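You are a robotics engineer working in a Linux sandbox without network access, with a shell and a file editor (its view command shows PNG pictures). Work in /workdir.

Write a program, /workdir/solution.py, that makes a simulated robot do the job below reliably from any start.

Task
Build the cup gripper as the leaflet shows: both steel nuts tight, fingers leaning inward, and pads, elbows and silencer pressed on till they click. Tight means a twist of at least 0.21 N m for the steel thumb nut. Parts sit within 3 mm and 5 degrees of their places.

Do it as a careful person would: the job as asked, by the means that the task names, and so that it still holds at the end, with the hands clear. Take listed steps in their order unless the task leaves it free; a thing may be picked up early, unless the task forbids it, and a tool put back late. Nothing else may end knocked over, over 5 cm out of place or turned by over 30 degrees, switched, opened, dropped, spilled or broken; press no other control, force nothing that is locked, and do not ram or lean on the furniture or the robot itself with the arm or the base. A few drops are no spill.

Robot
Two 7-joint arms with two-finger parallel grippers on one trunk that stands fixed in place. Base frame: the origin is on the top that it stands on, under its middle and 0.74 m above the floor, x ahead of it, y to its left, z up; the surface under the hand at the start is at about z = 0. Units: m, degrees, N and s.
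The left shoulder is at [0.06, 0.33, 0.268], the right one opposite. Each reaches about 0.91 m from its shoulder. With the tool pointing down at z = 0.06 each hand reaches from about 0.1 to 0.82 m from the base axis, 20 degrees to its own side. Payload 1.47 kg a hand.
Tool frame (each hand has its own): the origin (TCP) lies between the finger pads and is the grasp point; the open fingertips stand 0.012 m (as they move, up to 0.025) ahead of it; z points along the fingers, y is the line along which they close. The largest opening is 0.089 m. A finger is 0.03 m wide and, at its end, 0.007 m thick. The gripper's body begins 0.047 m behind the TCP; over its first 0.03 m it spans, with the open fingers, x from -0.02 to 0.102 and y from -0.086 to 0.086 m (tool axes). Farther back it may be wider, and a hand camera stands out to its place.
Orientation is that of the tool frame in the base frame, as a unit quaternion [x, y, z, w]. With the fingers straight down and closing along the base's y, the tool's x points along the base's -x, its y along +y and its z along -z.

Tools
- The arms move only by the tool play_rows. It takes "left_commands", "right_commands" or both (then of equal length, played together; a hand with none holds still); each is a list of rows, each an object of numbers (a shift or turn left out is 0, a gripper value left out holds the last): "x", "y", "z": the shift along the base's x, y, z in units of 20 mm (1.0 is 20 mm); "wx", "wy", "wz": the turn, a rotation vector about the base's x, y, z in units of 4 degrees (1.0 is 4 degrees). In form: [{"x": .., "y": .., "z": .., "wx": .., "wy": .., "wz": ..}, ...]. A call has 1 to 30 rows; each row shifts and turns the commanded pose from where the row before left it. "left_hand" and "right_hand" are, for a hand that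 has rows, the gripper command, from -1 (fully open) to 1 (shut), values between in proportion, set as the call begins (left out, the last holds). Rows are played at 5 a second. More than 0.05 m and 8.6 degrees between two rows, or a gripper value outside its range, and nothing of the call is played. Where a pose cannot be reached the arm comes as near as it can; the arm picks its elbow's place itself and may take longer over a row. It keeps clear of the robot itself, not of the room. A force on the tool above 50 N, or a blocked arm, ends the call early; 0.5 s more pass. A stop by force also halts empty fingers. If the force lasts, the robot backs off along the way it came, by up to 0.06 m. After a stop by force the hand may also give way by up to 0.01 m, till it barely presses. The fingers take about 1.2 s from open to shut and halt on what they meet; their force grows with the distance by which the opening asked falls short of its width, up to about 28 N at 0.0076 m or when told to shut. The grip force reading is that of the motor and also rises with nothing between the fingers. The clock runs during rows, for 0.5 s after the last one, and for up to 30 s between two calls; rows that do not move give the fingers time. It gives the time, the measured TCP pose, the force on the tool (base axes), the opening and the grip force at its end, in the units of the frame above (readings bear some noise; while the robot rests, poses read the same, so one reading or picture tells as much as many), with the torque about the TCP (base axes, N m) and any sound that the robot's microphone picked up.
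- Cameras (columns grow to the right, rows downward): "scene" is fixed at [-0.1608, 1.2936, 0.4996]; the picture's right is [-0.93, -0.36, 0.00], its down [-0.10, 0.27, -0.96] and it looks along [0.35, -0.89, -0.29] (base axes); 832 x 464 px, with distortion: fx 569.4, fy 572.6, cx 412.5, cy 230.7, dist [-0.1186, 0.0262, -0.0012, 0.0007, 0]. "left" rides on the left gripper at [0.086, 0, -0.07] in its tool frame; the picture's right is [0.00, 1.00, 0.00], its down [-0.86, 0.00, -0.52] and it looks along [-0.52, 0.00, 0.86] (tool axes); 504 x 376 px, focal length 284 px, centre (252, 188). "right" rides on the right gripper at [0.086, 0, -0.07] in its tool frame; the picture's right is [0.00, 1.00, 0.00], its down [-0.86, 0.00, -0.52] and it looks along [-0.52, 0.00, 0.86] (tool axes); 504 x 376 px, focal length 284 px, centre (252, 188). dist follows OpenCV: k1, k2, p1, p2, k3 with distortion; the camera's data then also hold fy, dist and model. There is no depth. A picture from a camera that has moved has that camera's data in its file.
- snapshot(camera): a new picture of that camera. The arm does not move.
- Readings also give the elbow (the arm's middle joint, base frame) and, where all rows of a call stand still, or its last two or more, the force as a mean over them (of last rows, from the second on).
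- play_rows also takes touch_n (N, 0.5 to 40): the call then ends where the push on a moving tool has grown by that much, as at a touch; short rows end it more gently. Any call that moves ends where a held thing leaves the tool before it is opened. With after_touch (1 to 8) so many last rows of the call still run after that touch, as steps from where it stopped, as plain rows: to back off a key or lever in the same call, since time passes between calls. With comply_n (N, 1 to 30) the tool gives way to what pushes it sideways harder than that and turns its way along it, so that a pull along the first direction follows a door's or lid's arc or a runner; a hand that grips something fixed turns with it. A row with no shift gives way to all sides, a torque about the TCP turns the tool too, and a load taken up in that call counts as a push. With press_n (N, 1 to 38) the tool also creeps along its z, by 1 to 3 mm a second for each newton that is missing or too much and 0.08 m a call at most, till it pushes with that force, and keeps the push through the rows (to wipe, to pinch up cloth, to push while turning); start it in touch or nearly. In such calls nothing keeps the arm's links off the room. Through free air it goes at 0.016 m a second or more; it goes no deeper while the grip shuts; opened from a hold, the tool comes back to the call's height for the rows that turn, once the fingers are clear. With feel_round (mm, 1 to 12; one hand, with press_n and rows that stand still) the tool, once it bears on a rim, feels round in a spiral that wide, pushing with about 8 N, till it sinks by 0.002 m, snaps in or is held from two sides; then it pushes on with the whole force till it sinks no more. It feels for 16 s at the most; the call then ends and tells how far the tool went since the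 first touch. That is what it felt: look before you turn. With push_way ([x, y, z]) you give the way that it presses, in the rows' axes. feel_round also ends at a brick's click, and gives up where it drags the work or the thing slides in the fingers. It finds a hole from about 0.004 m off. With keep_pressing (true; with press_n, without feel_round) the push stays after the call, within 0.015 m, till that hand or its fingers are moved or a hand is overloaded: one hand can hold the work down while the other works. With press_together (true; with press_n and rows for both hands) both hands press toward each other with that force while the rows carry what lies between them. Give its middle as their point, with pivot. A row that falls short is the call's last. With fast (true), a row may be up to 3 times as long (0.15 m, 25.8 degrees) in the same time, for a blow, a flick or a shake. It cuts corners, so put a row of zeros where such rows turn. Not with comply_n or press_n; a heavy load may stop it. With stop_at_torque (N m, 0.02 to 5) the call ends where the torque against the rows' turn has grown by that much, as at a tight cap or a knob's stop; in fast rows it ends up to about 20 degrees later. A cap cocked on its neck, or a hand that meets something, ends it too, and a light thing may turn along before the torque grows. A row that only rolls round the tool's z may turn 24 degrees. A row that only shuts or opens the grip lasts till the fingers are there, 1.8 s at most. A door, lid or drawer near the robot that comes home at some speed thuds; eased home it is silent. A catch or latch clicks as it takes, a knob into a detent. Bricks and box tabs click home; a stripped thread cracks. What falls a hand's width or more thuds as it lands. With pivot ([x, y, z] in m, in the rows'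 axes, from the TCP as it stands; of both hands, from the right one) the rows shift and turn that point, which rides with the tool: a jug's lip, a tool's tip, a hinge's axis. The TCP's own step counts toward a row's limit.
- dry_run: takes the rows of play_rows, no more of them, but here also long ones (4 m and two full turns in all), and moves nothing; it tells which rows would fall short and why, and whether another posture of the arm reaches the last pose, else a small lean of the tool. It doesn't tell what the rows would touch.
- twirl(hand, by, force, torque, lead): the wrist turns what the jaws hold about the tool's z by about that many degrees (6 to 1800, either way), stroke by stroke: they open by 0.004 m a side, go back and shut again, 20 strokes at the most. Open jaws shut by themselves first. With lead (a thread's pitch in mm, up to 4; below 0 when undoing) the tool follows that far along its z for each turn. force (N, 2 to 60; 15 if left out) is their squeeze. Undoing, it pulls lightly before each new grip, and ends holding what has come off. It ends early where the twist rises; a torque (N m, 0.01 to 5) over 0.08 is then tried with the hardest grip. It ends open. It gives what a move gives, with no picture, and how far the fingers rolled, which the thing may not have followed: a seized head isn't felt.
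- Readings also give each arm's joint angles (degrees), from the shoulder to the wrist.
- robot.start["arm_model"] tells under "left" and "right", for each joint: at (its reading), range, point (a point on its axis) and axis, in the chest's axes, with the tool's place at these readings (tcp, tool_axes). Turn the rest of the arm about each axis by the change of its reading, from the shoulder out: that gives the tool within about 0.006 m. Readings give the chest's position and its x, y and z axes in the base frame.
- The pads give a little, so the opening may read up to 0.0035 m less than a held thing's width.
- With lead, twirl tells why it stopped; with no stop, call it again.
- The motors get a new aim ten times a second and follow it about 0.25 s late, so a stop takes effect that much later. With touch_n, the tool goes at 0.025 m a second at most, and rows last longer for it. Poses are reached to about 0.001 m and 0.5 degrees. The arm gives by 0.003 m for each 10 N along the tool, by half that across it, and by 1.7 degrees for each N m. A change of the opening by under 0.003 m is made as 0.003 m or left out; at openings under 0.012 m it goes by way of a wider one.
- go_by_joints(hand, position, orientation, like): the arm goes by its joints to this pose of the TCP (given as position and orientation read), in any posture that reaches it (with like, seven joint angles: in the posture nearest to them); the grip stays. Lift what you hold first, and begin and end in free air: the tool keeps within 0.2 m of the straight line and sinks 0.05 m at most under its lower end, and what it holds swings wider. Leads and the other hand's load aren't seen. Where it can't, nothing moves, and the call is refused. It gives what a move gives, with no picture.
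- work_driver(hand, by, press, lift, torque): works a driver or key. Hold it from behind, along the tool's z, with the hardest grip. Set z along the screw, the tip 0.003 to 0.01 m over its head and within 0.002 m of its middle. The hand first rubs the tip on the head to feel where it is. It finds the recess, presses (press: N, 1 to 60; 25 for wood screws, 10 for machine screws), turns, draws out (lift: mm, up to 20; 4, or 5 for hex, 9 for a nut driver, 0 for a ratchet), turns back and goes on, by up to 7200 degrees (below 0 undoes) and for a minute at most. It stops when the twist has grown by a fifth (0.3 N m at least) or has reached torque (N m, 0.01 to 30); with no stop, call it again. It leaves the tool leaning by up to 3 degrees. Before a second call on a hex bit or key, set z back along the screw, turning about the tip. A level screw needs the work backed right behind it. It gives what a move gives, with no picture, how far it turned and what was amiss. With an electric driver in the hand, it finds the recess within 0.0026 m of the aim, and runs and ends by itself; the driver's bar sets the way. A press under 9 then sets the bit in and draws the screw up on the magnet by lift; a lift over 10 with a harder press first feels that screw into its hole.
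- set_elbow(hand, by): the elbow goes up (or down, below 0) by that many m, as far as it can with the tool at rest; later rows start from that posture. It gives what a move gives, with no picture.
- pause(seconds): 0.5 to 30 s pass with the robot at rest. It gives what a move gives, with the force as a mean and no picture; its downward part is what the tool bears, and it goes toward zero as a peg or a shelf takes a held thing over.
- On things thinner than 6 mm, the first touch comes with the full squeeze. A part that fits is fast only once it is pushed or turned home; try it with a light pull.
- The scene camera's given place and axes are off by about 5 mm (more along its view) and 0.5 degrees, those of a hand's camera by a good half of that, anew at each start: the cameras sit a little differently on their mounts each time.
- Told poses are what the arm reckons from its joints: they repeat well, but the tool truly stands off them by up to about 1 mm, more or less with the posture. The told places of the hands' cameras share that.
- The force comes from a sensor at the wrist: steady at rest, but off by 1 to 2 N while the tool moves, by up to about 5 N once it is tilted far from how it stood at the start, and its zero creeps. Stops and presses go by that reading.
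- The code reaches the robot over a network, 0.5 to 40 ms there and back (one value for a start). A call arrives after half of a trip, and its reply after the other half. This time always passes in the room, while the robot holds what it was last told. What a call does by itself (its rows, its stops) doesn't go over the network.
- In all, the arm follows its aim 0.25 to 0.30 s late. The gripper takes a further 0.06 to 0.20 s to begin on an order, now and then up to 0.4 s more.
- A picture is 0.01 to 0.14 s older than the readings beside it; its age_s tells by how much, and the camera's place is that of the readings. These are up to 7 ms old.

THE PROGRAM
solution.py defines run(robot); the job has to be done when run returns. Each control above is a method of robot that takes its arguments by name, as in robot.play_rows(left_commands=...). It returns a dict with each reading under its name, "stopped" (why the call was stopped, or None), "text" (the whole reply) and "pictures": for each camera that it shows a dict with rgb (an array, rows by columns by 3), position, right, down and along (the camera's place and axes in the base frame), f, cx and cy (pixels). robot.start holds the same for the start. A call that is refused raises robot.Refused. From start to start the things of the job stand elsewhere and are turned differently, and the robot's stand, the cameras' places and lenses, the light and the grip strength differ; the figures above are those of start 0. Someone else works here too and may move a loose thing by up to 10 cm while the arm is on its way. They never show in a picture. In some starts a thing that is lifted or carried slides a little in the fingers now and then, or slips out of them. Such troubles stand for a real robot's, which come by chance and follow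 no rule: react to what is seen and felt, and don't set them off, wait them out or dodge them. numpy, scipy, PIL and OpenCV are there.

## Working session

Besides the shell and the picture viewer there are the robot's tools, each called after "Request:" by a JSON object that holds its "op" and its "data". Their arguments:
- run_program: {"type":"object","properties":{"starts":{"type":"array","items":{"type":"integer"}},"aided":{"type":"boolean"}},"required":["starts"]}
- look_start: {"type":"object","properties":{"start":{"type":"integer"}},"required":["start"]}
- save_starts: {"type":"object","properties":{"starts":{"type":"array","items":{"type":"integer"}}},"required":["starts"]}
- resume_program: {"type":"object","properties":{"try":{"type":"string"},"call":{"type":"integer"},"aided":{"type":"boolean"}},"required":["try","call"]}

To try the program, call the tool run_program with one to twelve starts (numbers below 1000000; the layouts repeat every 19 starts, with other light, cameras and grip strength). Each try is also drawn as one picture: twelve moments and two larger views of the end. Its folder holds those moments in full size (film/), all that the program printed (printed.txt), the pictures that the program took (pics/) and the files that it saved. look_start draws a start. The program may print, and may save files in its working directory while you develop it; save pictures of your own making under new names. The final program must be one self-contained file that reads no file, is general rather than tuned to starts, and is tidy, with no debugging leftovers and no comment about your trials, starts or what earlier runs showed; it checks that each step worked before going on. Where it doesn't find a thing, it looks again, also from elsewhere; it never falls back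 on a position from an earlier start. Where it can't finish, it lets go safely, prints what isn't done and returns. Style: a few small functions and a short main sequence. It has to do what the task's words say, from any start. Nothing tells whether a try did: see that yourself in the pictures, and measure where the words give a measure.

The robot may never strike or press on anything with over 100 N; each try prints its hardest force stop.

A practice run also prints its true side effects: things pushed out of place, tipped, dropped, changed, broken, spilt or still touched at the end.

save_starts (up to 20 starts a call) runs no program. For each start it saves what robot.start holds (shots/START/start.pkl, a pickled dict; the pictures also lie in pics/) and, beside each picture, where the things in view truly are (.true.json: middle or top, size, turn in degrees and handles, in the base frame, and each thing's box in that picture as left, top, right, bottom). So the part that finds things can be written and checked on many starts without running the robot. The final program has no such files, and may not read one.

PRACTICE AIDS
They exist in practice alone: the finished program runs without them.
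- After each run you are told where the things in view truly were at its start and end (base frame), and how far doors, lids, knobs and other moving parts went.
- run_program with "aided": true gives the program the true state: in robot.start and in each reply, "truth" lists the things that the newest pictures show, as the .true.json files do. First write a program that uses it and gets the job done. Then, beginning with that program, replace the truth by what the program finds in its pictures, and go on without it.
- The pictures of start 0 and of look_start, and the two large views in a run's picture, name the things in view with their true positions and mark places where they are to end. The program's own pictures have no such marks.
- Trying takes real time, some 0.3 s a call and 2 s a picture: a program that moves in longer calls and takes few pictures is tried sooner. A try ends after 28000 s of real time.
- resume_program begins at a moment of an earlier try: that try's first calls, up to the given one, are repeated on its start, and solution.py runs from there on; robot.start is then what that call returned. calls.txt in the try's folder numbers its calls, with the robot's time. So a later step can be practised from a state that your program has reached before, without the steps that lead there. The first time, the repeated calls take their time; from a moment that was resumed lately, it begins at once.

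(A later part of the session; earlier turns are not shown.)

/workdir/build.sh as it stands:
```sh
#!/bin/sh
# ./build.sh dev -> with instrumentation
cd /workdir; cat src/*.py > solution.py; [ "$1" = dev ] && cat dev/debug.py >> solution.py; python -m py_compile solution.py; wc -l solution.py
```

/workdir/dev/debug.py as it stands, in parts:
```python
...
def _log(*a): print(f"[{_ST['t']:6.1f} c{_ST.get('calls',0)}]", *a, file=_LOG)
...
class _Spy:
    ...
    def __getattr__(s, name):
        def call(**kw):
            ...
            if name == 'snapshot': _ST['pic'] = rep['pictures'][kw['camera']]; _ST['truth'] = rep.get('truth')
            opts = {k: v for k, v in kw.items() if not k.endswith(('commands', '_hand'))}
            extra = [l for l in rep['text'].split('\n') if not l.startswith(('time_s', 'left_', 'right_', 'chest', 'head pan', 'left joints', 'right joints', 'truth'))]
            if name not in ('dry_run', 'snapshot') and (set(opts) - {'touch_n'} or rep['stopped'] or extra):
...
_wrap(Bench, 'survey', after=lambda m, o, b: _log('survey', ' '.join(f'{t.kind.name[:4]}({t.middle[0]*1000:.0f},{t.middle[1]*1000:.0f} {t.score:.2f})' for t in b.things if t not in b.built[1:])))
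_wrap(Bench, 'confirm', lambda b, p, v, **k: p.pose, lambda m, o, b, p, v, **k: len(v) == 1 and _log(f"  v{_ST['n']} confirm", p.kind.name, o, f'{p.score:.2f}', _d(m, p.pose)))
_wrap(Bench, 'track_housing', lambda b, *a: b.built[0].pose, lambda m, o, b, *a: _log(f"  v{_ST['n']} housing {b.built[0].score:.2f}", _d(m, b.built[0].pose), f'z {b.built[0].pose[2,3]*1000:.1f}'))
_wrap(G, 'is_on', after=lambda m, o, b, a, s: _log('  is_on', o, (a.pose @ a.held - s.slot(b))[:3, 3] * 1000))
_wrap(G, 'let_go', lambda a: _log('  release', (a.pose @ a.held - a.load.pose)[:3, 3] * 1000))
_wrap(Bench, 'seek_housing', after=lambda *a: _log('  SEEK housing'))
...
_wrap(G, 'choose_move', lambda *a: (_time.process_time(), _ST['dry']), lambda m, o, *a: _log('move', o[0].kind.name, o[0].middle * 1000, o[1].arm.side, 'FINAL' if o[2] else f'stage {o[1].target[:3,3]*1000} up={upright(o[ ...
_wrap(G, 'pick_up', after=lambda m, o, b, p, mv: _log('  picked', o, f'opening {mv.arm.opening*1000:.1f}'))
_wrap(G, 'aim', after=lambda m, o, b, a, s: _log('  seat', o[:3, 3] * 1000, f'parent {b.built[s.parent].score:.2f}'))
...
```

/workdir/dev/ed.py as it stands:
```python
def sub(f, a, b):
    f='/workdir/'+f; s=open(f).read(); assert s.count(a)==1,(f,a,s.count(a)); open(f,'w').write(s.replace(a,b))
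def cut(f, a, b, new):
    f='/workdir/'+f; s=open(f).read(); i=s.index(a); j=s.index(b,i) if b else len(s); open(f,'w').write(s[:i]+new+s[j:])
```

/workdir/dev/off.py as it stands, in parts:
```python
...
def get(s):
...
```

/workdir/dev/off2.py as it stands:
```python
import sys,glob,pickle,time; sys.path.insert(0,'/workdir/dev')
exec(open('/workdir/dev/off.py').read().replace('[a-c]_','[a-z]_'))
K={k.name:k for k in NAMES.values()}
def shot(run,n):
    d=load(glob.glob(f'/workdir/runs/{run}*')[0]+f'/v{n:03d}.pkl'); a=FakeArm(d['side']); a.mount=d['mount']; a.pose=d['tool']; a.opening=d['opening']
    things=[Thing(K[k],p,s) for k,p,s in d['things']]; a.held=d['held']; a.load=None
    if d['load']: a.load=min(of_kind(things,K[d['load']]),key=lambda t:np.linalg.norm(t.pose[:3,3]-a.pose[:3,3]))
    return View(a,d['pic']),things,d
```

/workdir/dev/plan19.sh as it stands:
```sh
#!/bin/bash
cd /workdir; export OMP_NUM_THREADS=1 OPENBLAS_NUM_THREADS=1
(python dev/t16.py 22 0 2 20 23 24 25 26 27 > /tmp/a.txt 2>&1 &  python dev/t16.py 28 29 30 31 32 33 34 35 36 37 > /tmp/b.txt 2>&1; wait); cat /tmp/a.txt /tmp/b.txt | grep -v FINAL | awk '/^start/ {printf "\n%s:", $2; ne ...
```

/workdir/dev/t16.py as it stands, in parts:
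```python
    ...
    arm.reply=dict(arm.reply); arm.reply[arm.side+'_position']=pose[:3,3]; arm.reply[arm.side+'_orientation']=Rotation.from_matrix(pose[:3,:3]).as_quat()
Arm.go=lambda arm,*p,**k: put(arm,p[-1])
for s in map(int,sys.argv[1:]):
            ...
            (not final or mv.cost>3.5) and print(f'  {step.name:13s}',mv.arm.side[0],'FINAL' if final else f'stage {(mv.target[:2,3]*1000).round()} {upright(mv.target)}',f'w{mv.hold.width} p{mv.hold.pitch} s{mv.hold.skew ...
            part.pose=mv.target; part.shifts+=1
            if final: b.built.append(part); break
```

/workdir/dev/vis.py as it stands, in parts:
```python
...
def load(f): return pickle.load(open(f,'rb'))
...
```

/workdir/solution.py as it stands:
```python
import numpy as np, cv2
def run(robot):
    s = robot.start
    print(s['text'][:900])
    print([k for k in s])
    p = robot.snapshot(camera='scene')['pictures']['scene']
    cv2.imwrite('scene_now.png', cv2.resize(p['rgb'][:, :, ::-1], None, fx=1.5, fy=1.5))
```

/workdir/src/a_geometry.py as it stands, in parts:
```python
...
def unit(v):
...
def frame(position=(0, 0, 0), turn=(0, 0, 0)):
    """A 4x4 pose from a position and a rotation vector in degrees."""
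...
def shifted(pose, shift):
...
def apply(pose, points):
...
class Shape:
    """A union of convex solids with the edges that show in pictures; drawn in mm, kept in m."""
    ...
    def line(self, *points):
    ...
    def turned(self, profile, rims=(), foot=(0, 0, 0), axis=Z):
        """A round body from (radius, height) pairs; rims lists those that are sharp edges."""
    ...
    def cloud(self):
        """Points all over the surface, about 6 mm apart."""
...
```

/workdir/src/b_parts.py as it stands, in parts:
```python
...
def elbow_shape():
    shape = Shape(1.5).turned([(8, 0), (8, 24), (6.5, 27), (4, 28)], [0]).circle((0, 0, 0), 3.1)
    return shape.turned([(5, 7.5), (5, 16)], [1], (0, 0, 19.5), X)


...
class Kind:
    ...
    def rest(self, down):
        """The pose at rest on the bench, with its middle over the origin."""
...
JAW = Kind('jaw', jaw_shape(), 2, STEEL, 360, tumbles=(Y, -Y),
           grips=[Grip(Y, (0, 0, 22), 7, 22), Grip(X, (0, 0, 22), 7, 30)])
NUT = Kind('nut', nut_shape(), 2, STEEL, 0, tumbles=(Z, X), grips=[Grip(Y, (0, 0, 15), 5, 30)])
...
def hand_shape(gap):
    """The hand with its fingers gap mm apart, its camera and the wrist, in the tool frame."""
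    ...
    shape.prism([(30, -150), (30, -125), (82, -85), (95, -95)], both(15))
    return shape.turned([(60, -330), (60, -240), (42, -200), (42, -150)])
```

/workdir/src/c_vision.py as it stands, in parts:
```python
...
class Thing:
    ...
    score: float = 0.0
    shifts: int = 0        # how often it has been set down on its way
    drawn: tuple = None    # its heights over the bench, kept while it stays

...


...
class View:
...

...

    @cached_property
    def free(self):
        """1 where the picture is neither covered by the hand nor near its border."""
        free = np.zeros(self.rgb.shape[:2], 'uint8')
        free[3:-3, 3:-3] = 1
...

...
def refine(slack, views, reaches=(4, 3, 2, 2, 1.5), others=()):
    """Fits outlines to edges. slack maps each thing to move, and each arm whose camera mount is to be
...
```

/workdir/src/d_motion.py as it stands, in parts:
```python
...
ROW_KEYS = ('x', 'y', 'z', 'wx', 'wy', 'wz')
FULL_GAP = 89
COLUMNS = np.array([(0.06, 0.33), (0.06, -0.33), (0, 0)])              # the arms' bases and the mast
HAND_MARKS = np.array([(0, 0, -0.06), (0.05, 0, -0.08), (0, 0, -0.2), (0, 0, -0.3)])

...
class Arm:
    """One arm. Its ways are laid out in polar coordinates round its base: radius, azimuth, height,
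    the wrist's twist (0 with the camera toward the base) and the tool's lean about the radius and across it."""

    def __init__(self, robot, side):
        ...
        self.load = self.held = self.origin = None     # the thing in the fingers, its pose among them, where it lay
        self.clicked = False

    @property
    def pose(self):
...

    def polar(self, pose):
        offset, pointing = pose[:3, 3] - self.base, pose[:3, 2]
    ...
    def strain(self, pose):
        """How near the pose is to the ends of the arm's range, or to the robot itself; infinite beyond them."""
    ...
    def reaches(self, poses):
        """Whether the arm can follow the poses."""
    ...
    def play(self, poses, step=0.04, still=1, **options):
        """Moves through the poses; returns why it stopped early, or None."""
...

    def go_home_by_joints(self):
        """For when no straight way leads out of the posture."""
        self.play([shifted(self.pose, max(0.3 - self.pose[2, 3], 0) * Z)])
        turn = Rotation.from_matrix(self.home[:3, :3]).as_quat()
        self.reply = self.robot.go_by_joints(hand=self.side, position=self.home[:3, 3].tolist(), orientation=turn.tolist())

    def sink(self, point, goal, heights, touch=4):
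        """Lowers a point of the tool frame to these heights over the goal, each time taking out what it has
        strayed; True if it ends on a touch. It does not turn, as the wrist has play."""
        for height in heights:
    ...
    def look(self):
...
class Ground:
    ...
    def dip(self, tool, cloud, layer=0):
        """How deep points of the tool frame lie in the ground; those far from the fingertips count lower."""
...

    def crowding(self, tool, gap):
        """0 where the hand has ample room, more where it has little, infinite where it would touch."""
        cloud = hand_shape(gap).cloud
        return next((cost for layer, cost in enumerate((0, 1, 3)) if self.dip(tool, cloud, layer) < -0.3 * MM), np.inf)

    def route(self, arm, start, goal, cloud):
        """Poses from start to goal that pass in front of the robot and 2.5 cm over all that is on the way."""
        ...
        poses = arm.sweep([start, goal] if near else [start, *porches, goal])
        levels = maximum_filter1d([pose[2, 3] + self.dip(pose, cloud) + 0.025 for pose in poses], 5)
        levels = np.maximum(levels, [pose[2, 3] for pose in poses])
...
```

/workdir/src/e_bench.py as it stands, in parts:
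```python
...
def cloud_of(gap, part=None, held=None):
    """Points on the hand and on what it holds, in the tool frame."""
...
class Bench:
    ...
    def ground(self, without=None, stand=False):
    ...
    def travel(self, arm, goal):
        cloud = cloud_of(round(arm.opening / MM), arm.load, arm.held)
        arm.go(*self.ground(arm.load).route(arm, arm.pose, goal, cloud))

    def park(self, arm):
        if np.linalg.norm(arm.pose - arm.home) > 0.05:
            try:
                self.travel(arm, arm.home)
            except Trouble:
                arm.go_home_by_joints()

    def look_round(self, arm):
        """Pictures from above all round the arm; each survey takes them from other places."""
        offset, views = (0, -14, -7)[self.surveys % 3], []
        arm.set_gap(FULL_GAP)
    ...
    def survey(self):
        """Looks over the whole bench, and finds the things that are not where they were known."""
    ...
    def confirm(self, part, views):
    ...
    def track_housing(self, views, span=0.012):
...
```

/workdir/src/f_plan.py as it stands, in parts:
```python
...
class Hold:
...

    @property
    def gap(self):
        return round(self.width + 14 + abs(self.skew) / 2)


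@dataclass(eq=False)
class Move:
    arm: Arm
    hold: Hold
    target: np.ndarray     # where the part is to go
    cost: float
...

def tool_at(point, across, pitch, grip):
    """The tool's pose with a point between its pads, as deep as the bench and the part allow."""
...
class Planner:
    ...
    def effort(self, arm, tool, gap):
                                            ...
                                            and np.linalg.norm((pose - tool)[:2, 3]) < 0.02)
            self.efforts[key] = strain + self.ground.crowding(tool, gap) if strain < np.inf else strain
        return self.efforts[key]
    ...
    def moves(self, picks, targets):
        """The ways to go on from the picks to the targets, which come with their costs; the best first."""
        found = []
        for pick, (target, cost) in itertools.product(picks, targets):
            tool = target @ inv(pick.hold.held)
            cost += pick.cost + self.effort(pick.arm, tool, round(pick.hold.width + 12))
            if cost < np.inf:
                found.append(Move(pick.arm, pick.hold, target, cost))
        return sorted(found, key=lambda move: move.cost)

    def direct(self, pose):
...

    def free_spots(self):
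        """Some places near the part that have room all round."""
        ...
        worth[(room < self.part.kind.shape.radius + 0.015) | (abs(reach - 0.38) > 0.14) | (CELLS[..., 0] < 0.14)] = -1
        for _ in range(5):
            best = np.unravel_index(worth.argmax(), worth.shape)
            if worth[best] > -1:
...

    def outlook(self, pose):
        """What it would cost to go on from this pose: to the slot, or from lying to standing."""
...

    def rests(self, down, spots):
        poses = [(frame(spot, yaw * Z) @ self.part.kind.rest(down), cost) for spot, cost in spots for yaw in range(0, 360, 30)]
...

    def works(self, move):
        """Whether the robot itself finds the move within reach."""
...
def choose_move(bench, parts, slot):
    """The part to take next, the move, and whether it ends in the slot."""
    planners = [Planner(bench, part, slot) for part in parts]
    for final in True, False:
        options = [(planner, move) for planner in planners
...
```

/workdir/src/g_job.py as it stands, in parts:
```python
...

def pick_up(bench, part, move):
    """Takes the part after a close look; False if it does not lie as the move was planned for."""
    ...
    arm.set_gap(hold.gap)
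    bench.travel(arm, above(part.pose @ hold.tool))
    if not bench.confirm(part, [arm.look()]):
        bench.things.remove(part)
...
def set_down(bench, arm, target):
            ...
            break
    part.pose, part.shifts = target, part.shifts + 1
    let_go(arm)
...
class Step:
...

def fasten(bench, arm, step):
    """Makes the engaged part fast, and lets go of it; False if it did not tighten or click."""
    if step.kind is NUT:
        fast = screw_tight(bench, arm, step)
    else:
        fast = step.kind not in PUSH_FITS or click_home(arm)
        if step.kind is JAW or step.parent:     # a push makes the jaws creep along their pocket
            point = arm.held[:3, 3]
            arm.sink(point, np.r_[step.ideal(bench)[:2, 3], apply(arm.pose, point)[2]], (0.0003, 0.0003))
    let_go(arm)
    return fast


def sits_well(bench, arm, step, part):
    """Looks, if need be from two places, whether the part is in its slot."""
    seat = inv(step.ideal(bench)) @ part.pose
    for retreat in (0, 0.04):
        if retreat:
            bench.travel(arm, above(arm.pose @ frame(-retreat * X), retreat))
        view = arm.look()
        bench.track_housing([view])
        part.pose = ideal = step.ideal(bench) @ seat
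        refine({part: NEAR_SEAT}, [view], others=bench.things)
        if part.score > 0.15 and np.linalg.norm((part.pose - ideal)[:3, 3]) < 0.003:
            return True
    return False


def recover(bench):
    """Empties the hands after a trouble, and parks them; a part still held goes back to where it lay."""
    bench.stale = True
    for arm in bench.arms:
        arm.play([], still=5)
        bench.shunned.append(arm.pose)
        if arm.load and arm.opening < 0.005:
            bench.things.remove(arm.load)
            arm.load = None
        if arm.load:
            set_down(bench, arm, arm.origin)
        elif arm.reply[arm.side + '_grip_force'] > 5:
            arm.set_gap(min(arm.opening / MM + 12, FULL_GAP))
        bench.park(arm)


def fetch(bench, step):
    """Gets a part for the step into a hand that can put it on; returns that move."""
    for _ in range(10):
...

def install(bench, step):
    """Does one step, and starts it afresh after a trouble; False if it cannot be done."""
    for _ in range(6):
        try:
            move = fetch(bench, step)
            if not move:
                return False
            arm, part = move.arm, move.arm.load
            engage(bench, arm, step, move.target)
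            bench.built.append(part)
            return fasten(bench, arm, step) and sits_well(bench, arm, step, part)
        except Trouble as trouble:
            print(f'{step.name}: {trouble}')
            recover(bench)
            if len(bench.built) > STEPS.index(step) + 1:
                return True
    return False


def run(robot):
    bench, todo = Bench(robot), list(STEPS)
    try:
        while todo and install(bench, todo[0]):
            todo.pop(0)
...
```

```bash
cd /workdir
python - <<'E'
exec(open('/workdir/dev/ed.py').read())
# elbow seam
sub('src/b_parts.py',"""    return shape.turned([(5, 7.5), (5, 16)], [1], (0, 0, 19.5), X)
""","""    seam = [(np.sqrt(64 - 25 * np.sin(a) ** 2), 5 * np.sin(a), 19.5 + 5 * np.cos(a)) for a in np.arange(21) * np.pi / 10]
    return shape.line(*seam).turned([(5, 7.5), (5, 16)], [1], (0, 0, 19.5), X)
""")
sub('src/b_parts.py',"""    return shape.turned([(60, -330), (60, -240), (42, -200), (42, -150)])
""","""    return shape.turned([(48, -300), (48, -220), (42, -200), (42, -150)])


WRIST = Shape().turned([(35, -305), (62, -275), (62, -220), (35, -190)])
""")
sub('src/d_motion.py',"(0 with the camera toward the base)","(0 with the camera outward)")
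sub('src/d_motion.py',"FULL_GAP = 89\n","FULL_GAP = 89\nHOME_JOINTS = [-8, -31, -40, 121, -19, 85, 18]\n")
cut('src/d_motion.py',"    def go_home_by_joints","    def sink",'''    def go_home_by_joints(self):
        """Goes home into a fresh posture; in straight moves the elbow drifts sideways bit by bit."""
        if self.pose[2, 3] < 0.3:
            self.play([shifted(self.pose, (0.3 - self.pose[2, 3]) * Z)])
        turn = Rotation.from_matrix(self.home[:3, :3]).as_quat()
        self.reply = self.robot.go_by_joints(hand=self.side, position=self.home[:3, 3].tolist(),
                                             orientation=turn.tolist(), like=HOME_JOINTS)

''')
sub('src/d_motion.py','''    def polar(self, pose):''','''    @property
    def drift(self):
        """How far the upper arm has rolled from where it stands in a fresh posture, in degrees."""
        return abs(self.reply[self.side + '_joint angles'][2] - HOME_JOINTS[2] - 0.44 * (self.polar(self.pose)[1] * self.inward + 50))

    def wrist(self, pose):
        """Points on the wrist in the tool frame; it stands out from the tool's axis toward the base."""
        return WRIST.cloud + 0.076 * unit(apply(inv(pose), self.base) * (1, 1, 0))

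    def polar(self, pose):''')
sub('src/d_motion.py','''    def crowding(self, tool, gap):''','''    def crowding(self, arm, tool, gap):''')
sub('src/d_motion.py','''        cloud = hand_shape(gap).cloud
        return next''','''        cloud = np.r_[hand_shape(gap).cloud, arm.wrist(tool)]
        return next''')
sub('src/d_motion.py','''[pose[2, 3] + self.dip(pose, cloud) + 0.025 for pose in poses]''','''[pose[2, 3] + self.dip(pose, np.r_[cloud, arm.wrist(pose)]) + 0.025 for pose in poses]''')
sub('src/d_motion.py',"""        self.clicked = False

""","""        self.clicked, self.goal = False, self.home

""")
sub('src/f_plan.py',"self.ground.crowding(tool, gap)","self.ground.crowding(arm, tool, gap)")
sub('src/e_bench.py',"""        cloud = cloud_of(round(arm.opening / MM), arm.load, arm.held)
""","""        cloud, arm.goal = cloud_of(round(arm.opening / MM), arm.load, arm.held), goal
""")
cut('src/e_bench.py',"    def park(self","    def look_round",'''    def park(self, arm):
        try:
            if np.linalg.norm(arm.pose - arm.home) > 0.05:
                self.travel(arm, arm.home)
        except Trouble:
            arm.go_home_by_joints()
        if arm.drift > 15:
            arm.go_home_by_joints()

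''')
sub('src/g_job.py',"bench.shunned.append(arm.pose)","bench.shunned.append(arm.goal)")
sub('src/f_plan.py',"""    planners = [Planner(bench, part, slot) for part in parts]
""","""    for arm in bench.arms:
        if arm.drift > 30:
            bench.park(arm)
    planners = [Planner(bench, part, slot) for part in parts]
""")
# outlook
cut('src/f_plan.py',"    def outlook(self","    def works",'''    def rests(self, down):
        """Poses on the free spots, each with what it would cost to go on: to the slot, or from lying to standing."""
        found = []
        for (spot, cost), yaw in itertools.product(self.spots, range(0, 360, 30)):
            pose = frame(spot, yaw * Z) @ self.part.kind.rest(down)
            onward = self.direct(pose) if upright(pose) else self.moves(self.picks(pose, (55, -35)), self.stands)
            if onward:
                found.append((pose, cost + onward[0].cost))
        return found

    @cached_property
    def stands(self):
        return self.rests(-Z)

    def staged(self):
        """The moves that stand the part on a free spot, or lay it there so that it can be stood up next."""
        pose, targets = self.part.pose, list(self.stands)
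        if not upright(pose):
            down = X if pose[2, 2] < -0.95 else -pose[2, :3].round()
            targets += [(target, cost + 4 + 6 * self.part.shifts) for target, cost in self.rests(down)]
        return self.moves(self.picks(pose, (0, 20, -20, 35, -35, 55), (0, 12, -12, 24, -24, 36, -36)), targets)

''')
cut('src/f_plan.py',"    def free_spots","        room =",'''    @cached_property
    def spots(self):
        """Some places near the part that have room all round, with their costs."""
''')
cut('src/f_plan.py',"        for _ in range(5):\n            best","    def rests",'''        found = []
        while len(found) < 6 and worth.max() > -1:
            best = np.unravel_index(worth.argmax(), worth.shape)
            found.append((CELLS[best], 2 - 20 * worth[best]))
            worth[np.linalg.norm(CELLS - CELLS[best], axis=2) < 0.11] = -1
        return found

''')
E
sed -n 55,125p src/f_plan.py
```

```text
class Planner:
    """Finds the next move that brings a part to its slot, if need be by way of a free spot on the bench."""

    def __init__(self, bench, part, slot):
        self.bench, self.part, self.slot = bench, part, slot
        self.ground, self.efforts, self.takeable = bench.ground(part, stand=True), {}, {}

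    def effort(self, arm, tool, gap):
        key = arm, (tool.round(3) + 0.0).tobytes(), gap
        if key not in self.efforts:
            strain = arm.strain(tool) + sum(6 for pose in self.bench.shunned if np.linalg.norm(pose - tool) < 0.4
                                            and np.linalg.norm((pose - tool)[:2, 3]) < 0.02)
            self.efforts[key] = strain + self.ground.crowding(arm, tool, gap) if strain < np.inf else strain
        return self.efforts[key]

    def picks(self, pose, pitches, skews=(0,)):
        for hold, arm in itertools.product(holds(self.part.kind, pose, pitches, skews), self.bench.arms):
            cost = hold.cost + self.effort(arm, pose @ hold.tool, hold.gap)
            if cost < np.inf:
                yield Move(arm, hold, pose, cost)

    def moves(self, picks, targets):
        """The ways to go on from the picks to the targets, which come with their costs; the best first."""
        found = []
        for pick, (target, cost) in itertools.product(picks, targets):
            tool = target @ inv(pick.hold.held)
            cost += pick.cost + self.effort(pick.arm, tool, round(pick.hold.width + 12))
            if cost < np.inf:
                found.append(Move(pick.arm, pick.hold, target, cost))
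        return sorted(found, key=lambda move: move.cost)

    def direct(self, pose):
        targets = [(twin, 0) for twin in self.part.kind.alike(self.slot)]
        return self.moves(self.picks(pose, (0,)), targets) if upright(pose) else []

    @cached_property
    def spots(self):
        """Some places near the part that have room all round, with their costs."""
        room = cv2.distanceTransform((self.ground.tops == 0).astype('uint8'), cv2.DIST_L2, 5) * CELL
        worth = np.minimum(room, 0.1) - 0.08 * np.linalg.norm(CELLS - self.part.middle, axis=2)
        reach = np.min([np.linalg.norm(CELLS - arm.base, axis=2) for arm in self.bench.arms], axis=0)
        worth[(room < self.part.kind.shape.radius + 0.015) | (abs(reach - 0.38) > 0.14) | (CELLS[..., 0] < 0.14)] = -1
        found = []
        while len(found) < 6 and worth.max() > -1:
            best = np.unravel_index(worth.argmax(), worth.shape)
            found.append((CELLS[best], 2 - 20 * worth[best]))
            worth[np.linalg.norm(CELLS - CELLS[best], axis=2) < 0.11] = -1
        return found

    def rests(self, down):
        """Poses on the free spots, each with what it would cost to go on: to the slot, or from lying to standing."""
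        found = []
        for (spot, cost), yaw in itertools.product(self.spots, range(0, 360, 30)):
            pose = frame(spot, yaw * Z) @ self.part.kind.rest(down)
            onward = self.direct(pose) if upright(pose) else self.moves(self.picks(pose, (55, -35)), self.stands)
            if onward:
                found.append((pose, cost + onward[0].cost))
        return found

    @cached_property
    def stands(self):
        return self.rests(-Z)

    def staged(self):
        """The moves that stand the part on a free spot, or lay it there so that it can be stood up next."""
        pose, targets = self.part.pose, list(self.stands)
        if not upright(pose):
            down = X if pose[2, 2] < -0.95 else -pose[2, :3].round()
            targets += [(target, cost + 4 + 6 * self.part.shifts) for target, cost in self.rests(down)]
        return self.moves(self.picks(pose, (0, 20, -20, 35, -35, 55), (0, 12, -12, 24, -24, 36, -36)), targets)
```

```bash
cd /workdir && python - <<'E'
exec(open('/workdir/dev/ed.py').read())
sub('src/c_vision.py',"    shifts: int = 0        # how often it has been set down on its way\n","    stops: tuple = ()      # where it has been set down on its way\n")
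sub('src/g_job.py',"part.pose, part.shifts = target, part.shifts + 1","part.pose, part.stops = target, (*part.stops, target)")
sub('src/f_plan.py',"""            targets += [(target, cost + 4 + 6 * self.part.shifts) for target, cost in self.rests(down)]
""","""            targets += [(target, cost + 4 + 6 * len(self.part.stops)) for target, cost in self.rests(down)
                        if not any(close(target, stop) for stop in self.part.stops)]
""")
cut('src/f_plan.py',"            strain = arm.strain(tool) + sum(","            self.efforts[key] =","            strain = arm.strain(tool) + sum(6 for pose in self.bench.shunned if close(pose, tool))\n")
sub('src/f_plan.py','''def tool_at(''','''def close(a, b):
    return np.linalg.norm(a - b) < 0.4 and np.linalg.norm((a - b)[:2, 3]) < 0.03


def tool_at(''')
sub('src/g_job.py','''def pick_up(bench, part, move):''','''def outlet_views(bench, arm, part):
    """A picture of a standing elbow from its outlet's side, where its turn shows best, if the arm gets there."""
    ground, gap = bench.ground(stand=True), round(arm.opening / MM)
    lookouts = {turn: part.pose @ frame(0.075 * Z, (180 + turn) * Z) @ DOWN for turn in range(-45, 46, 15)}
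    costs = {turn: arm.strain(pose) + ground.crowding(arm, pose, gap) + abs(turn) / 15 for turn, pose in lookouts.items()}
    for turn in sorted(costs, key=costs.get):
        if costs[turn] < np.inf and arm.reaches(ground.route(arm, arm.pose, lookouts[turn], cloud_of(gap))):
            bench.travel(arm, lookouts[turn])
            return [arm.look()]
    return []


def pick_up(bench, part, move):''')
sub('src/g_job.py','''    bench.travel(arm, above(part.pose @ hold.tool))
    if not bench.confirm(part, [arm.look()]):''','''    views = outlet_views(bench, arm, part) if part.kind is ELBOW and upright(part.pose) else []
    bench.travel(arm, above(part.pose @ hold.tool))
    if not bench.confirm(part, views + [arm.look()]):''')
sub('dev/t16.py',"part.shifts+=1","part.stops+=(mv.target,)")
sub('dev/t16.py',"Arm.go=lambda","Arm.drift=0\nArm.go=lambda")
sub('dev/debug.py',"len(v) == 1 and _log","len(v) <= 2 and _log")
sub('dev/debug.py',"'left joints', 'right joints', 'truth'))]","'left joints', 'right joints', 'truth', 'hardest press', 'stops so far'))]")
sub('dev/debug.py',"""            opts = {""","""            for sd in 'left', 'right':
                if sd + '_elbow' in rep and name != 'dry_run' and (sd + '_commands' in kw or kw.get('hand') == sd):
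                    if rep[sd + '_elbow'][2] < 0.42 and abs(rep[sd + '_joint angles'][2]) > 30 or name == 'go_by_joints': _log('    ELBOW', name, sd, rep[sd + '_elbow'], rep[sd + '_joint angles'])
            opts = {""")
sub('dev/debug.py',"""f'opening {mv.arm.opening*1000:.1f}'))""","""f'opening {mv.arm.opening*1000:.1f}', np.array(mv.arm.reply[mv.arm.side + '_joint angles']).round().astype(int), f'drift {mv.arm.drift:.0f}'))""")
sub('dev/debug.py',"""(a.pose @ a.held - a.load.pose)[:3, 3] * 1000))""","""(a.pose @ a.held - a.load.pose)[:3, 3] * 1000, np.array(a.reply[a.side + '_joint angles']).round().astype(int), f'drift {a.drift:.0f}'))""")
E
./build.sh dev; time dev/plan19.sh
```

```text
1521 solution.py

22: nut U4.8 ; silencer U7.1 ; elbow U6.1 ; elbow L12.9 ; elbow U6.0 ;
0: silencer L10.5 ; silencer U4.2 ; elbow L11.4 ; elbow U5.6 ; elbow L16.7 ; elbow U5.9 ;
2: nut U1.3 ; silencer U7.2 ; FAIL !! no arm can carry the elbow; elbow U6.8 ;
20: silencer U7.2 ; elbow L13.3 ; elbow U6.9 ; elbow L15.2 ; elbow U5.5 ; pad U6.1 ;
23: jaw U1.3 ; silencer U7.7 ; elbow L11.3 ; elbow U6.0 ; elbow L18.6 ; elbow U5.8 ;
24: silencer U7.5 ; elbow L11.8 ; elbow U5.5 ; elbow L12.2 ; elbow U5.6 ;
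25: piston U0.9 ; silencer U9.7 ; elbow L11.4 ; elbow U5.8 ; elbow L16.9 ; elbow U5.6 ;
26: silencer L14.6 ; silencer U4.1 ; elbow U5.8 ; elbow L11.1 ; elbow U5.6 ; pad U1.8 ;
27: silencer U7.8 ; elbow U8.7 ; elbow U10.3 ;
28: silencer U7.1 ; elbow L11.3 ; elbow U5.6 ; elbow L15.0 ; elbow U5.5 ;
29: silencer L23.3 ; silencer U4.1 ; elbow L12.1 ; elbow U5.8 ; elbow L13.3 ; elbow U5.8 ; finger U1.4 ; finger U4.7 ;
30: jaw U3.1 ; jaw U5.9 ; silencer U4.3 ; elbow U9.1 ; elbow L11.4 ; elbow U5.7 ;
31: silencer U4.8 ; elbow U7.8 ; elbow L11.0 ; elbow U5.7 ;
32: silencer U4.2 ; elbow U10.1 ; elbow U18.2 ; finger U13.3 ;
33: silencer L10.9 ; silencer U4.0 ; elbow U6.5 ; elbow L10.8 ; elbow U5.6 ;
34: nut U3.3 ; silencer U9.4 ; elbow U8.9 ; elbow L12.0 ; elbow U5.8 ;
35: jaw U3.8 ; jaw U4.5 ; nut U1.2 ; silencer L21.4 ; silencer U4.1 ; elbow U9.1 ; elbow L11.8 ; elbow U6.0 ;
36: silencer L9.3 ; silencer U4.3 ; elbow L11.7 ; elbow U5.8 ; elbow L19.5 ; elbow U5.7 ; pad U8.9 ;
37: silencer U8.6 ; elbow L11.8 ; elbow U5.5 ; elbow U12.7 ;
real	4m43.399s
user	8m29.250s
sys	0m2.959s
```

```bash
cd /workdir && python - <<'E'
exec(open('/workdir/dev/ed.py').read())
cut('src/d_motion.py','''        """Points on the wrist in the tool frame''','''    def polar(''','''        """Points on the wrist in the tool frame; that of a leaning hand hangs below the tool's axis, toward the base."""
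        leans = pose[2, 2] > -0.97
        return WRIST.cloud + 0.076 * leans * unit(apply(inv(pose), self.base) * (1, 1, 0))

''')
sub('src/b_parts.py',"[(48, -300), (48, -220), (42, -200), (42, -150)]","[(42, -200), (42, -150)]")
E
export OMP_NUM_THREADS=1 OPENBLAS_NUM_THREADS=1; python dev/t16.py 2; python - <<'E'
exec(open('/workdir/dev/off2.py').read())
print(len(WRIST.cloud),len(hand_shape(30).cloud))
E
./build.sh dev
```

```text
start 2
  right nut     r stage [ 246. -692.] True w30 p-20 s0 c1.3 [165 -65  38  -7] [408 -63  38  33] 2s
  left nut      l FINAL w30 p0 s0 c5.4 [632 -78  35  52] [598 -66  83   6] 0s
  silencer      r stage [ 310. -102.] True w20 p-35 s0 c7.2 [241  60  31  40] [345  39  28 111] 3s
  silencer      l FINAL w20 p0 s0 c4.0 [499 -60  39   0] [674 -73  55  73] 0s
  right elbow   r stage [ 268. -109.] True w25 p55 s0 c8.0 [161  64  28 153] [324  46  31 -16] 9s
  right elbow   r FINAL w16 p0 s0 c4.4 [ 303   47   33 -107] [199 -10  49  10] 0s
  left elbow    r stage [454. -89.] True w25 p55 s12 c10.5 [478  30  28 144] [475  29  31 -60] 5s
3142 4711
1522 solution.py
```

```bash
cd /workdir && python - <<'E'
exec(open('/workdir/dev/ed.py').read())
sub('src/b_parts.py',"WRIST = Shape().turned([(35, -305), (62, -275), (62, -220), (35, -190)])","WRIST = Shape().turned([(35, -305), (62, -275), (62, -220), (35, -190)]).cloud[::5]")
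sub('src/d_motion.py',"WRIST.cloud +","WRIST +")
cut('src/g_job.py','def fasten(','def recover(','''def fasten(bench, arm, step):
    """Makes the engaged part fast; False if it did not tighten or click."""
    if step.kind is NUT:
        return screw_tight(bench, arm, step)
    return step.kind not in PUSH_FITS or click_home(arm)


def release(bench, arm, step):
    """Lets go of a part that is on; a push makes the jaws creep along their pocket, so they are brought back first."""
    if step.kind is JAW or step.parent:
        point = arm.held[:3, 3]
        arm.sink(point, np.r_[step.ideal(bench)[:2, 3], apply(arm.pose, point)[2]], (0.0003, 0.0003))
    let_go(arm)


def sits_well(bench, arm, step):
    """Looks, if need be from two places, whether the part last put on is in its slot."""
    part = bench.built[-1]
    seat = inv(step.ideal(bench)) @ part.pose
    for retreat in (0, 0.04):
        lookout = above(step.ideal(bench) @ seat @ inv(arm.held) @ frame(-retreat * X), 0.045 + retreat)
        if not close(arm.pose, lookout) or retreat:
            bench.travel(arm, lookout)
        view = arm.look()
        bench.track_housing([view])
        part.pose = ideal = step.ideal(bench) @ seat
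        refine({part: NEAR_SEAT}, [view], others=bench.things)
        if part.score > 0.15 and np.linalg.norm((part.pose - ideal)[:3, 3]) < 0.003:
            return True
    return False


''')
cut('src/g_job.py','def recover(','def fetch(','''def recover(bench):
    """Empties the hands after a trouble, and parks them; a loose part still held goes back to where it lay."""
    bench.stale = True
    for arm in bench.arms:
        arm.play([], still=5)
        bench.shunned.append(arm.goal)
        if arm.load and arm.load not in bench.built:
            if arm.opening > 0.005:
                set_down(bench, arm, arm.origin)
            else:
                bench.things.remove(arm.load)
                arm.load = None
        if arm.load or arm.reply[arm.side + '_grip_force'] > 5:
            let_go(arm)
        bench.park(arm)


''')
cut('src/g_job.py','def install(','def run(','''def install(bench, step):
    """Does one step, and takes it up again after a trouble; False if it cannot be done."""
    fast = None
    for _ in range(8):
        try:
            if fast is None:
                move = fetch(bench, step)
                if not move:
                    return False
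                engage(bench, move.arm, step, move.target)
                bench.built.append(move.arm.load)
                fast = fasten(bench, move.arm, step)
                release(bench, move.arm, step)
            if bench.stale:
                bench.survey()
            return fast and sits_well(bench, move.arm, step)
        except Trouble as trouble:
            print(f'{step.name}: {trouble}')
            recover(bench)
    return False


''')
E
./build.sh dev
```

```text
1530 solution.py
```

Request:
{"op": "run_program", "data": {"starts": [35,0,29,2], "aided": true}}

```text
start 35: the program ran to its end; ended at 1492 s after 700 calls; force stops 0; side effects: none; picture: runs/021_start35/film.png
truly, at the start (base frame, m): wedge piston middle [0.187, 0.278, 0.024], turned 151.0 degrees; sliding jaw middle [0.106, 0.067, 0.021], turned -69.0 degrees; cup finger middle [0.341, -0.059, 0.038], turned -133.0 degrees; sliding jaw middle [0.103, -0.046, 0.021], turned -4.0 degrees; cup finger middle [0.253, -0.308, 0.038], turned -108.0 degrees; guide cover middle [0.392, 0.118, 0.006], turned -98.0 degrees; finger pad middle [0.337, -0.28, 0.013], turned 125.0 degrees; finger pad middle [0.555, -0.299, 0.013], turned -178.0 degrees; steel thumb nut middle [0.157, -0.208, 0.011], turned 176.0 degrees; air elbow middle [0.301, 0.287, 0.007], turned 162.0 degrees; steel thumb nut middle [0.226, -0.412, 0.011], turned 6.0 degrees; air elbow middle [0.153, 0.159, 0.007], turned 107.0 degrees; air silencer middle [0.084, 0.216, 0.01], turned 67.0 degrees; gripper leaflet middle [0.565, 0.035, 0.133], turned -90.0 degrees; cavity half middle [0.387, 0.437, 0.044], turned -90.0 degrees; cavity half middle [0.292, 0.437, 0.044], turned -90.0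 degrees
truly, at the end (base frame, m): wedge piston middle [0.257, 0.035, 0.03], turned -155.0 degrees; sliding jaw middle [0.258, -0.005, 0.045], turned -90.0 degrees; cup finger middle [0.257, -0.008, 0.092], turned -90.0 degrees; sliding jaw middle [0.257, 0.074, 0.045], turned 90.0 degrees; cup finger middle [0.257, 0.077, 0.092], turned 92.0 degrees; guide cover middle [0.257, 0.035, 0.042], turned -90.0 degrees; finger pad middle [0.257, 0.068, 0.125], turned 168.0 degrees; finger pad middle [0.257, 0.001, 0.125], turned -119.0 degrees; steel thumb nut middle [0.257, 0.135, 0.058], turned 129.0 degrees; air elbow middle [0.203, 0.083, 0.03], turned -90.0 degrees; steel thumb nut middle [0.258, -0.065, 0.058], turned -18.0 degrees; air elbow middle [0.203, -0.013, 0.03], turned -97.0 degrees; air silencer middle [0.207, 0.034, 0.034], turned -56.0 degrees; core pin middle [0.357, 0.675, 0.072], turned -90.0 degrees; guide bush middle [0.357, 0.625, 0.05], turned -90.0 degrees; core pin middle [0.357, 0.725, 0.072], turned -90.0 degrees
piston: the piston is not where it was
The gripper is built.

start 0: the program ran to its end; ended at 2067 s after 1008 calls; force stops 0; side effects: none; picture: runs/021_start0/film.png
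truly, at the start (base frame, m): wedge piston middle [0.397, 0.438, 0.024], turned -155.0 degrees; cup finger middle [0.395, -0.035, 0.038], turned 47.0 degrees; sliding jaw middle [0.445, -0.237, 0.021], turned 122.0 degrees; cup finger middle [0.15, 0.24, 0.038], turned 120.0 degrees; guide cover middle [0.391, 0.18, 0.006], turned 91.0 degrees; finger pad middle [0.45, -0.155, 0.013], turned -9.0 degrees; finger pad middle [0.07, -0.155, 0.013], turned 40.0 degrees; steel thumb nut middle [0.286, -0.097, 0.011], turned 131.0 degrees; air elbow middle [0.194, 0.233, 0.007], turned 171.0 degrees; steel thumb nut middle [0.354, -0.102, 0.011], turned -20.0 degrees; air elbow middle [0.483, 0.407, 0.007], turned -142.0 degrees; air silencer middle [0.308, 0.433, 0.01], turned -114.0 degrees; cavity half middle [0.437, 0.586, 0.044], turned -90.0 degrees; gripper leaflet middle [0.592, 0.116, 0.133], turned -89.0 degrees; cavity half middle [0.342, 0.586, 0.044], turned -90.0 degrees; cavity half middle [0.437, 0.662, 0.044], turned 90.0 degrees
truly, at the end (base frame, m): sliding jaw middle [0.307, 0.222, 0.045], turned 90.0 degrees; cup finger middle [0.307, 0.142, 0.092], turned -92.0 degrees; sliding jaw middle [0.307, 0.145, 0.045], turned -90.0 degrees; cup finger middle [0.307, 0.225, 0.092], turned 90.0 degrees; guide cover middle [0.307, 0.185, 0.042], turned 90.0 degrees; finger pad middle [0.307, 0.151, 0.125], turned 49.0 degrees; steel thumb nut middle [0.307, 0.285, 0.058], turned 170.0 degrees; air elbow middle [0.253, 0.233, 0.03], turned -92.0 degrees; steel thumb nut middle [0.307, 0.085, 0.058], turned -11.0 degrees; air elbow middle [0.253, 0.137, 0.03], turned -90.0 degrees; air silencer middle [0.257, 0.185, 0.034], turned -107.0 degrees; cavity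 half middle [0.342, 0.586, 0.044], turned -90.0 degrees; cavity half middle [0.342, 0.662, 0.044], turned 90.0 degrees; cavity half middle [0.437, 0.586, 0.044], turned -90.0 degrees; sprue bush middle [0.252, 0.675, 0.015], turned -90.0 degrees; cavity half middle [0.437, 0.662, 0.044], turned 90.0 degrees
left pad: the left arm fell short of its aim
left pad: the left arm fell short of its aim
left pad: the left arm fell short of its aim
left pad: the left arm fell short of its aim
left pad: the left arm fell short of its aim
left pad: the left arm fell short of its aim
left pad: the left arm fell short of its aim
left pad: the left arm fell short of its aim
Not done: left pad

start 29: the program ran to its end; ended at 1316 s after 611 calls; force stops 0; side effects: none; picture: runs/021_start29/film.png
truly, at the start (base frame, m): wedge piston middle [0.366, 0.156, 0.024], turned 62.0 degrees; sliding jaw middle [0.195, -0.176, 0.021], turned 155.0 degrees; cup finger middle [0.215, -0.406, 0.038], turned -124.0 degrees; sliding jaw middle [0.467, -0.391, 0.021], turned 31.0 degrees; cup finger middle [0.122, -0.237, 0.038], turned -66.0 degrees; guide cover middle [0.348, -0.001, 0.006], turned -89.0 degrees; finger pad middle [0.153, -0.109, 0.013], turned 52.0 degrees; finger pad middle [0.416, -0.117, 0.013], turned -173.0 degrees; steel thumb nut middle [0.368, -0.178, 0.011], turned 28.0 degrees; air elbow middle [0.252, 0.146, 0.007], turned 121.0 degrees; steel thumb nut middle [0.329, -0.354, 0.011], turned 113.0 degrees; air elbow middle [0.184, 0.19, 0.007], turned -169.0 degrees; air silencer middle [0.108, 0.016, 0.01], turned -122.0 degrees; gripper leaflet middle [0.565, -0.022, 0.133], turned -90.0 degrees; gripper housing middle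 [0.238, -0.015, 0.032], turned -90.0 degrees; cavity half middle [0.387, 0.387, 0.044], turned -90.0 degrees
truly, at the end (base frame, m): wedge piston middle [0.256, -0.015, 0.03], turned 33.0 degrees; sliding jaw middle [0.257, -0.055, 0.045], turned -90.0 degrees; cup finger middle [0.257, -0.058, 0.092], turned -90.0 degrees; sliding jaw middle [0.257, 0.026, 0.045], turned 90.0 degrees; cup finger middle [0.257, 0.029, 0.092], turned 92.0 degrees; guide cover middle [0.256, -0.014, 0.042], turned -90.0 degrees; finger pad middle [0.257, -0.049, 0.125], turned 26.0 degrees; finger pad middle [0.257, 0.02, 0.125], turned -171.0 degrees; steel thumb nut middle [0.257, -0.115, 0.058], turned 21.0 degrees; air elbow middle [0.203, -0.063, 0.03], turned -90.0 degrees; steel thumb nut middle [0.256, 0.085, 0.058], turned 151.0 degrees; air elbow middle [0.202, 0.033, 0.03], turned -94.0 degrees; air silencer middle [0.207, -0.015, 0.034], turned -52.0 degrees; core pin middle [0.357, 0.625, 0.072], turned -90.0 degrees; core pin middle [0.357, 0.675, 0.072], turned -90.0 degrees; guide bush middle [0.357, 0.575, 0.05], turned -90.0 degrees
The gripper is built.

start 2: the program ran to its end; ended at 336 s after 208 calls; force stops 0; side effects: none; picture: runs/021_start2/film.png
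truly, at the start (base frame, m): wedge piston middle [0.317, -0.025, 0.024], turned 110.0 degrees; sliding jaw middle [0.319, -0.76, 0.021], turned -14.0 degrees; cup finger middle [0.44, -0.57, 0.038], turned 93.0 degrees; sliding jaw middle [0.103, -0.55, 0.021], turned -139.0 degrees; cup finger middle [0.243, -0.573, 0.038], turned 72.0 degrees; guide cover middle [0.406, -0.255, 0.006], turned -80.0 degrees; finger pad middle [0.138, -0.671, 0.013], turned -157.0 degrees; finger pad middle [0.376, -0.626, 0.013], turned 67.0 degrees; air elbow middle [0.117, -0.195, 0.007], turned -42.0 degrees; steel thumb nut middle [0.13, -0.479, 0.011], turned 18.0 degrees; air elbow middle [0.456, -0.085, 0.007], turned -97.0 degrees; air silencer middle [0.183, -0.132, 0.01], turned 100.0 degrees; cavity half middle [0.437, 0.086, 0.044], turned -90.0 degrees; cavity half middle [0.342, 0.086, 0.044], turned -90.0 degrees; cavity half middle [0.437, 0.162, 0.044], turned 90.0 degrees; cavity half middle [0.342, 0.162, 0.044], turned 90.0 degrees
truly, at the end (base frame, m): wedge piston middle [0.307, -0.315, 0.03], turned 7.0 degrees; sliding jaw middle [0.307, -0.275, 0.045], turned 90.0 degrees; sliding jaw middle [0.307, -0.355, 0.045], turned -90.0 degrees; cup finger middle [0.243, -0.573, 0.038], turned 72.0 degrees; guide cover middle [0.307, -0.315, 0.042], turned -90.0 degrees; finger pad middle [0.138, -0.671, 0.013], turned -157.0 degrees; finger pad middle [0.376, -0.626, 0.013], turned 67.0 degrees; steel thumb nut middle [0.33, -0.496, 0.015], turned -22.0 degrees; air elbow middle [0.456, -0.085, 0.007], turned -97.0 degrees; air silencer middle [0.183, -0.132, 0.01], turned 100.0 degrees; gripper housing middle [0.288, -0.315, 0.032], turned -90.0 degrees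; gripper leaflet middle [0.59, -0.452, 0.133], turned -92.0 degrees; core pin middle [0.407, 0.375, 0.072], turned -90.0 degrees; core pin middle [0.407, 0.325, 0.072], turned -90.0 degrees; mould base middle [0.282, 0.35, 0.082], turned -90.0 degrees; core holder middle [0.407, 0.35, 0.012], turned -90.0 degrees
right nut: stopped in row 13 (right hand): the held thing left the tool; the commanded pose is now the measured one
t:.0f}'))
                                                                      ^^^^^^^^^^^
AttributeError: 'NoneType' object has no attribute 'pose'
```

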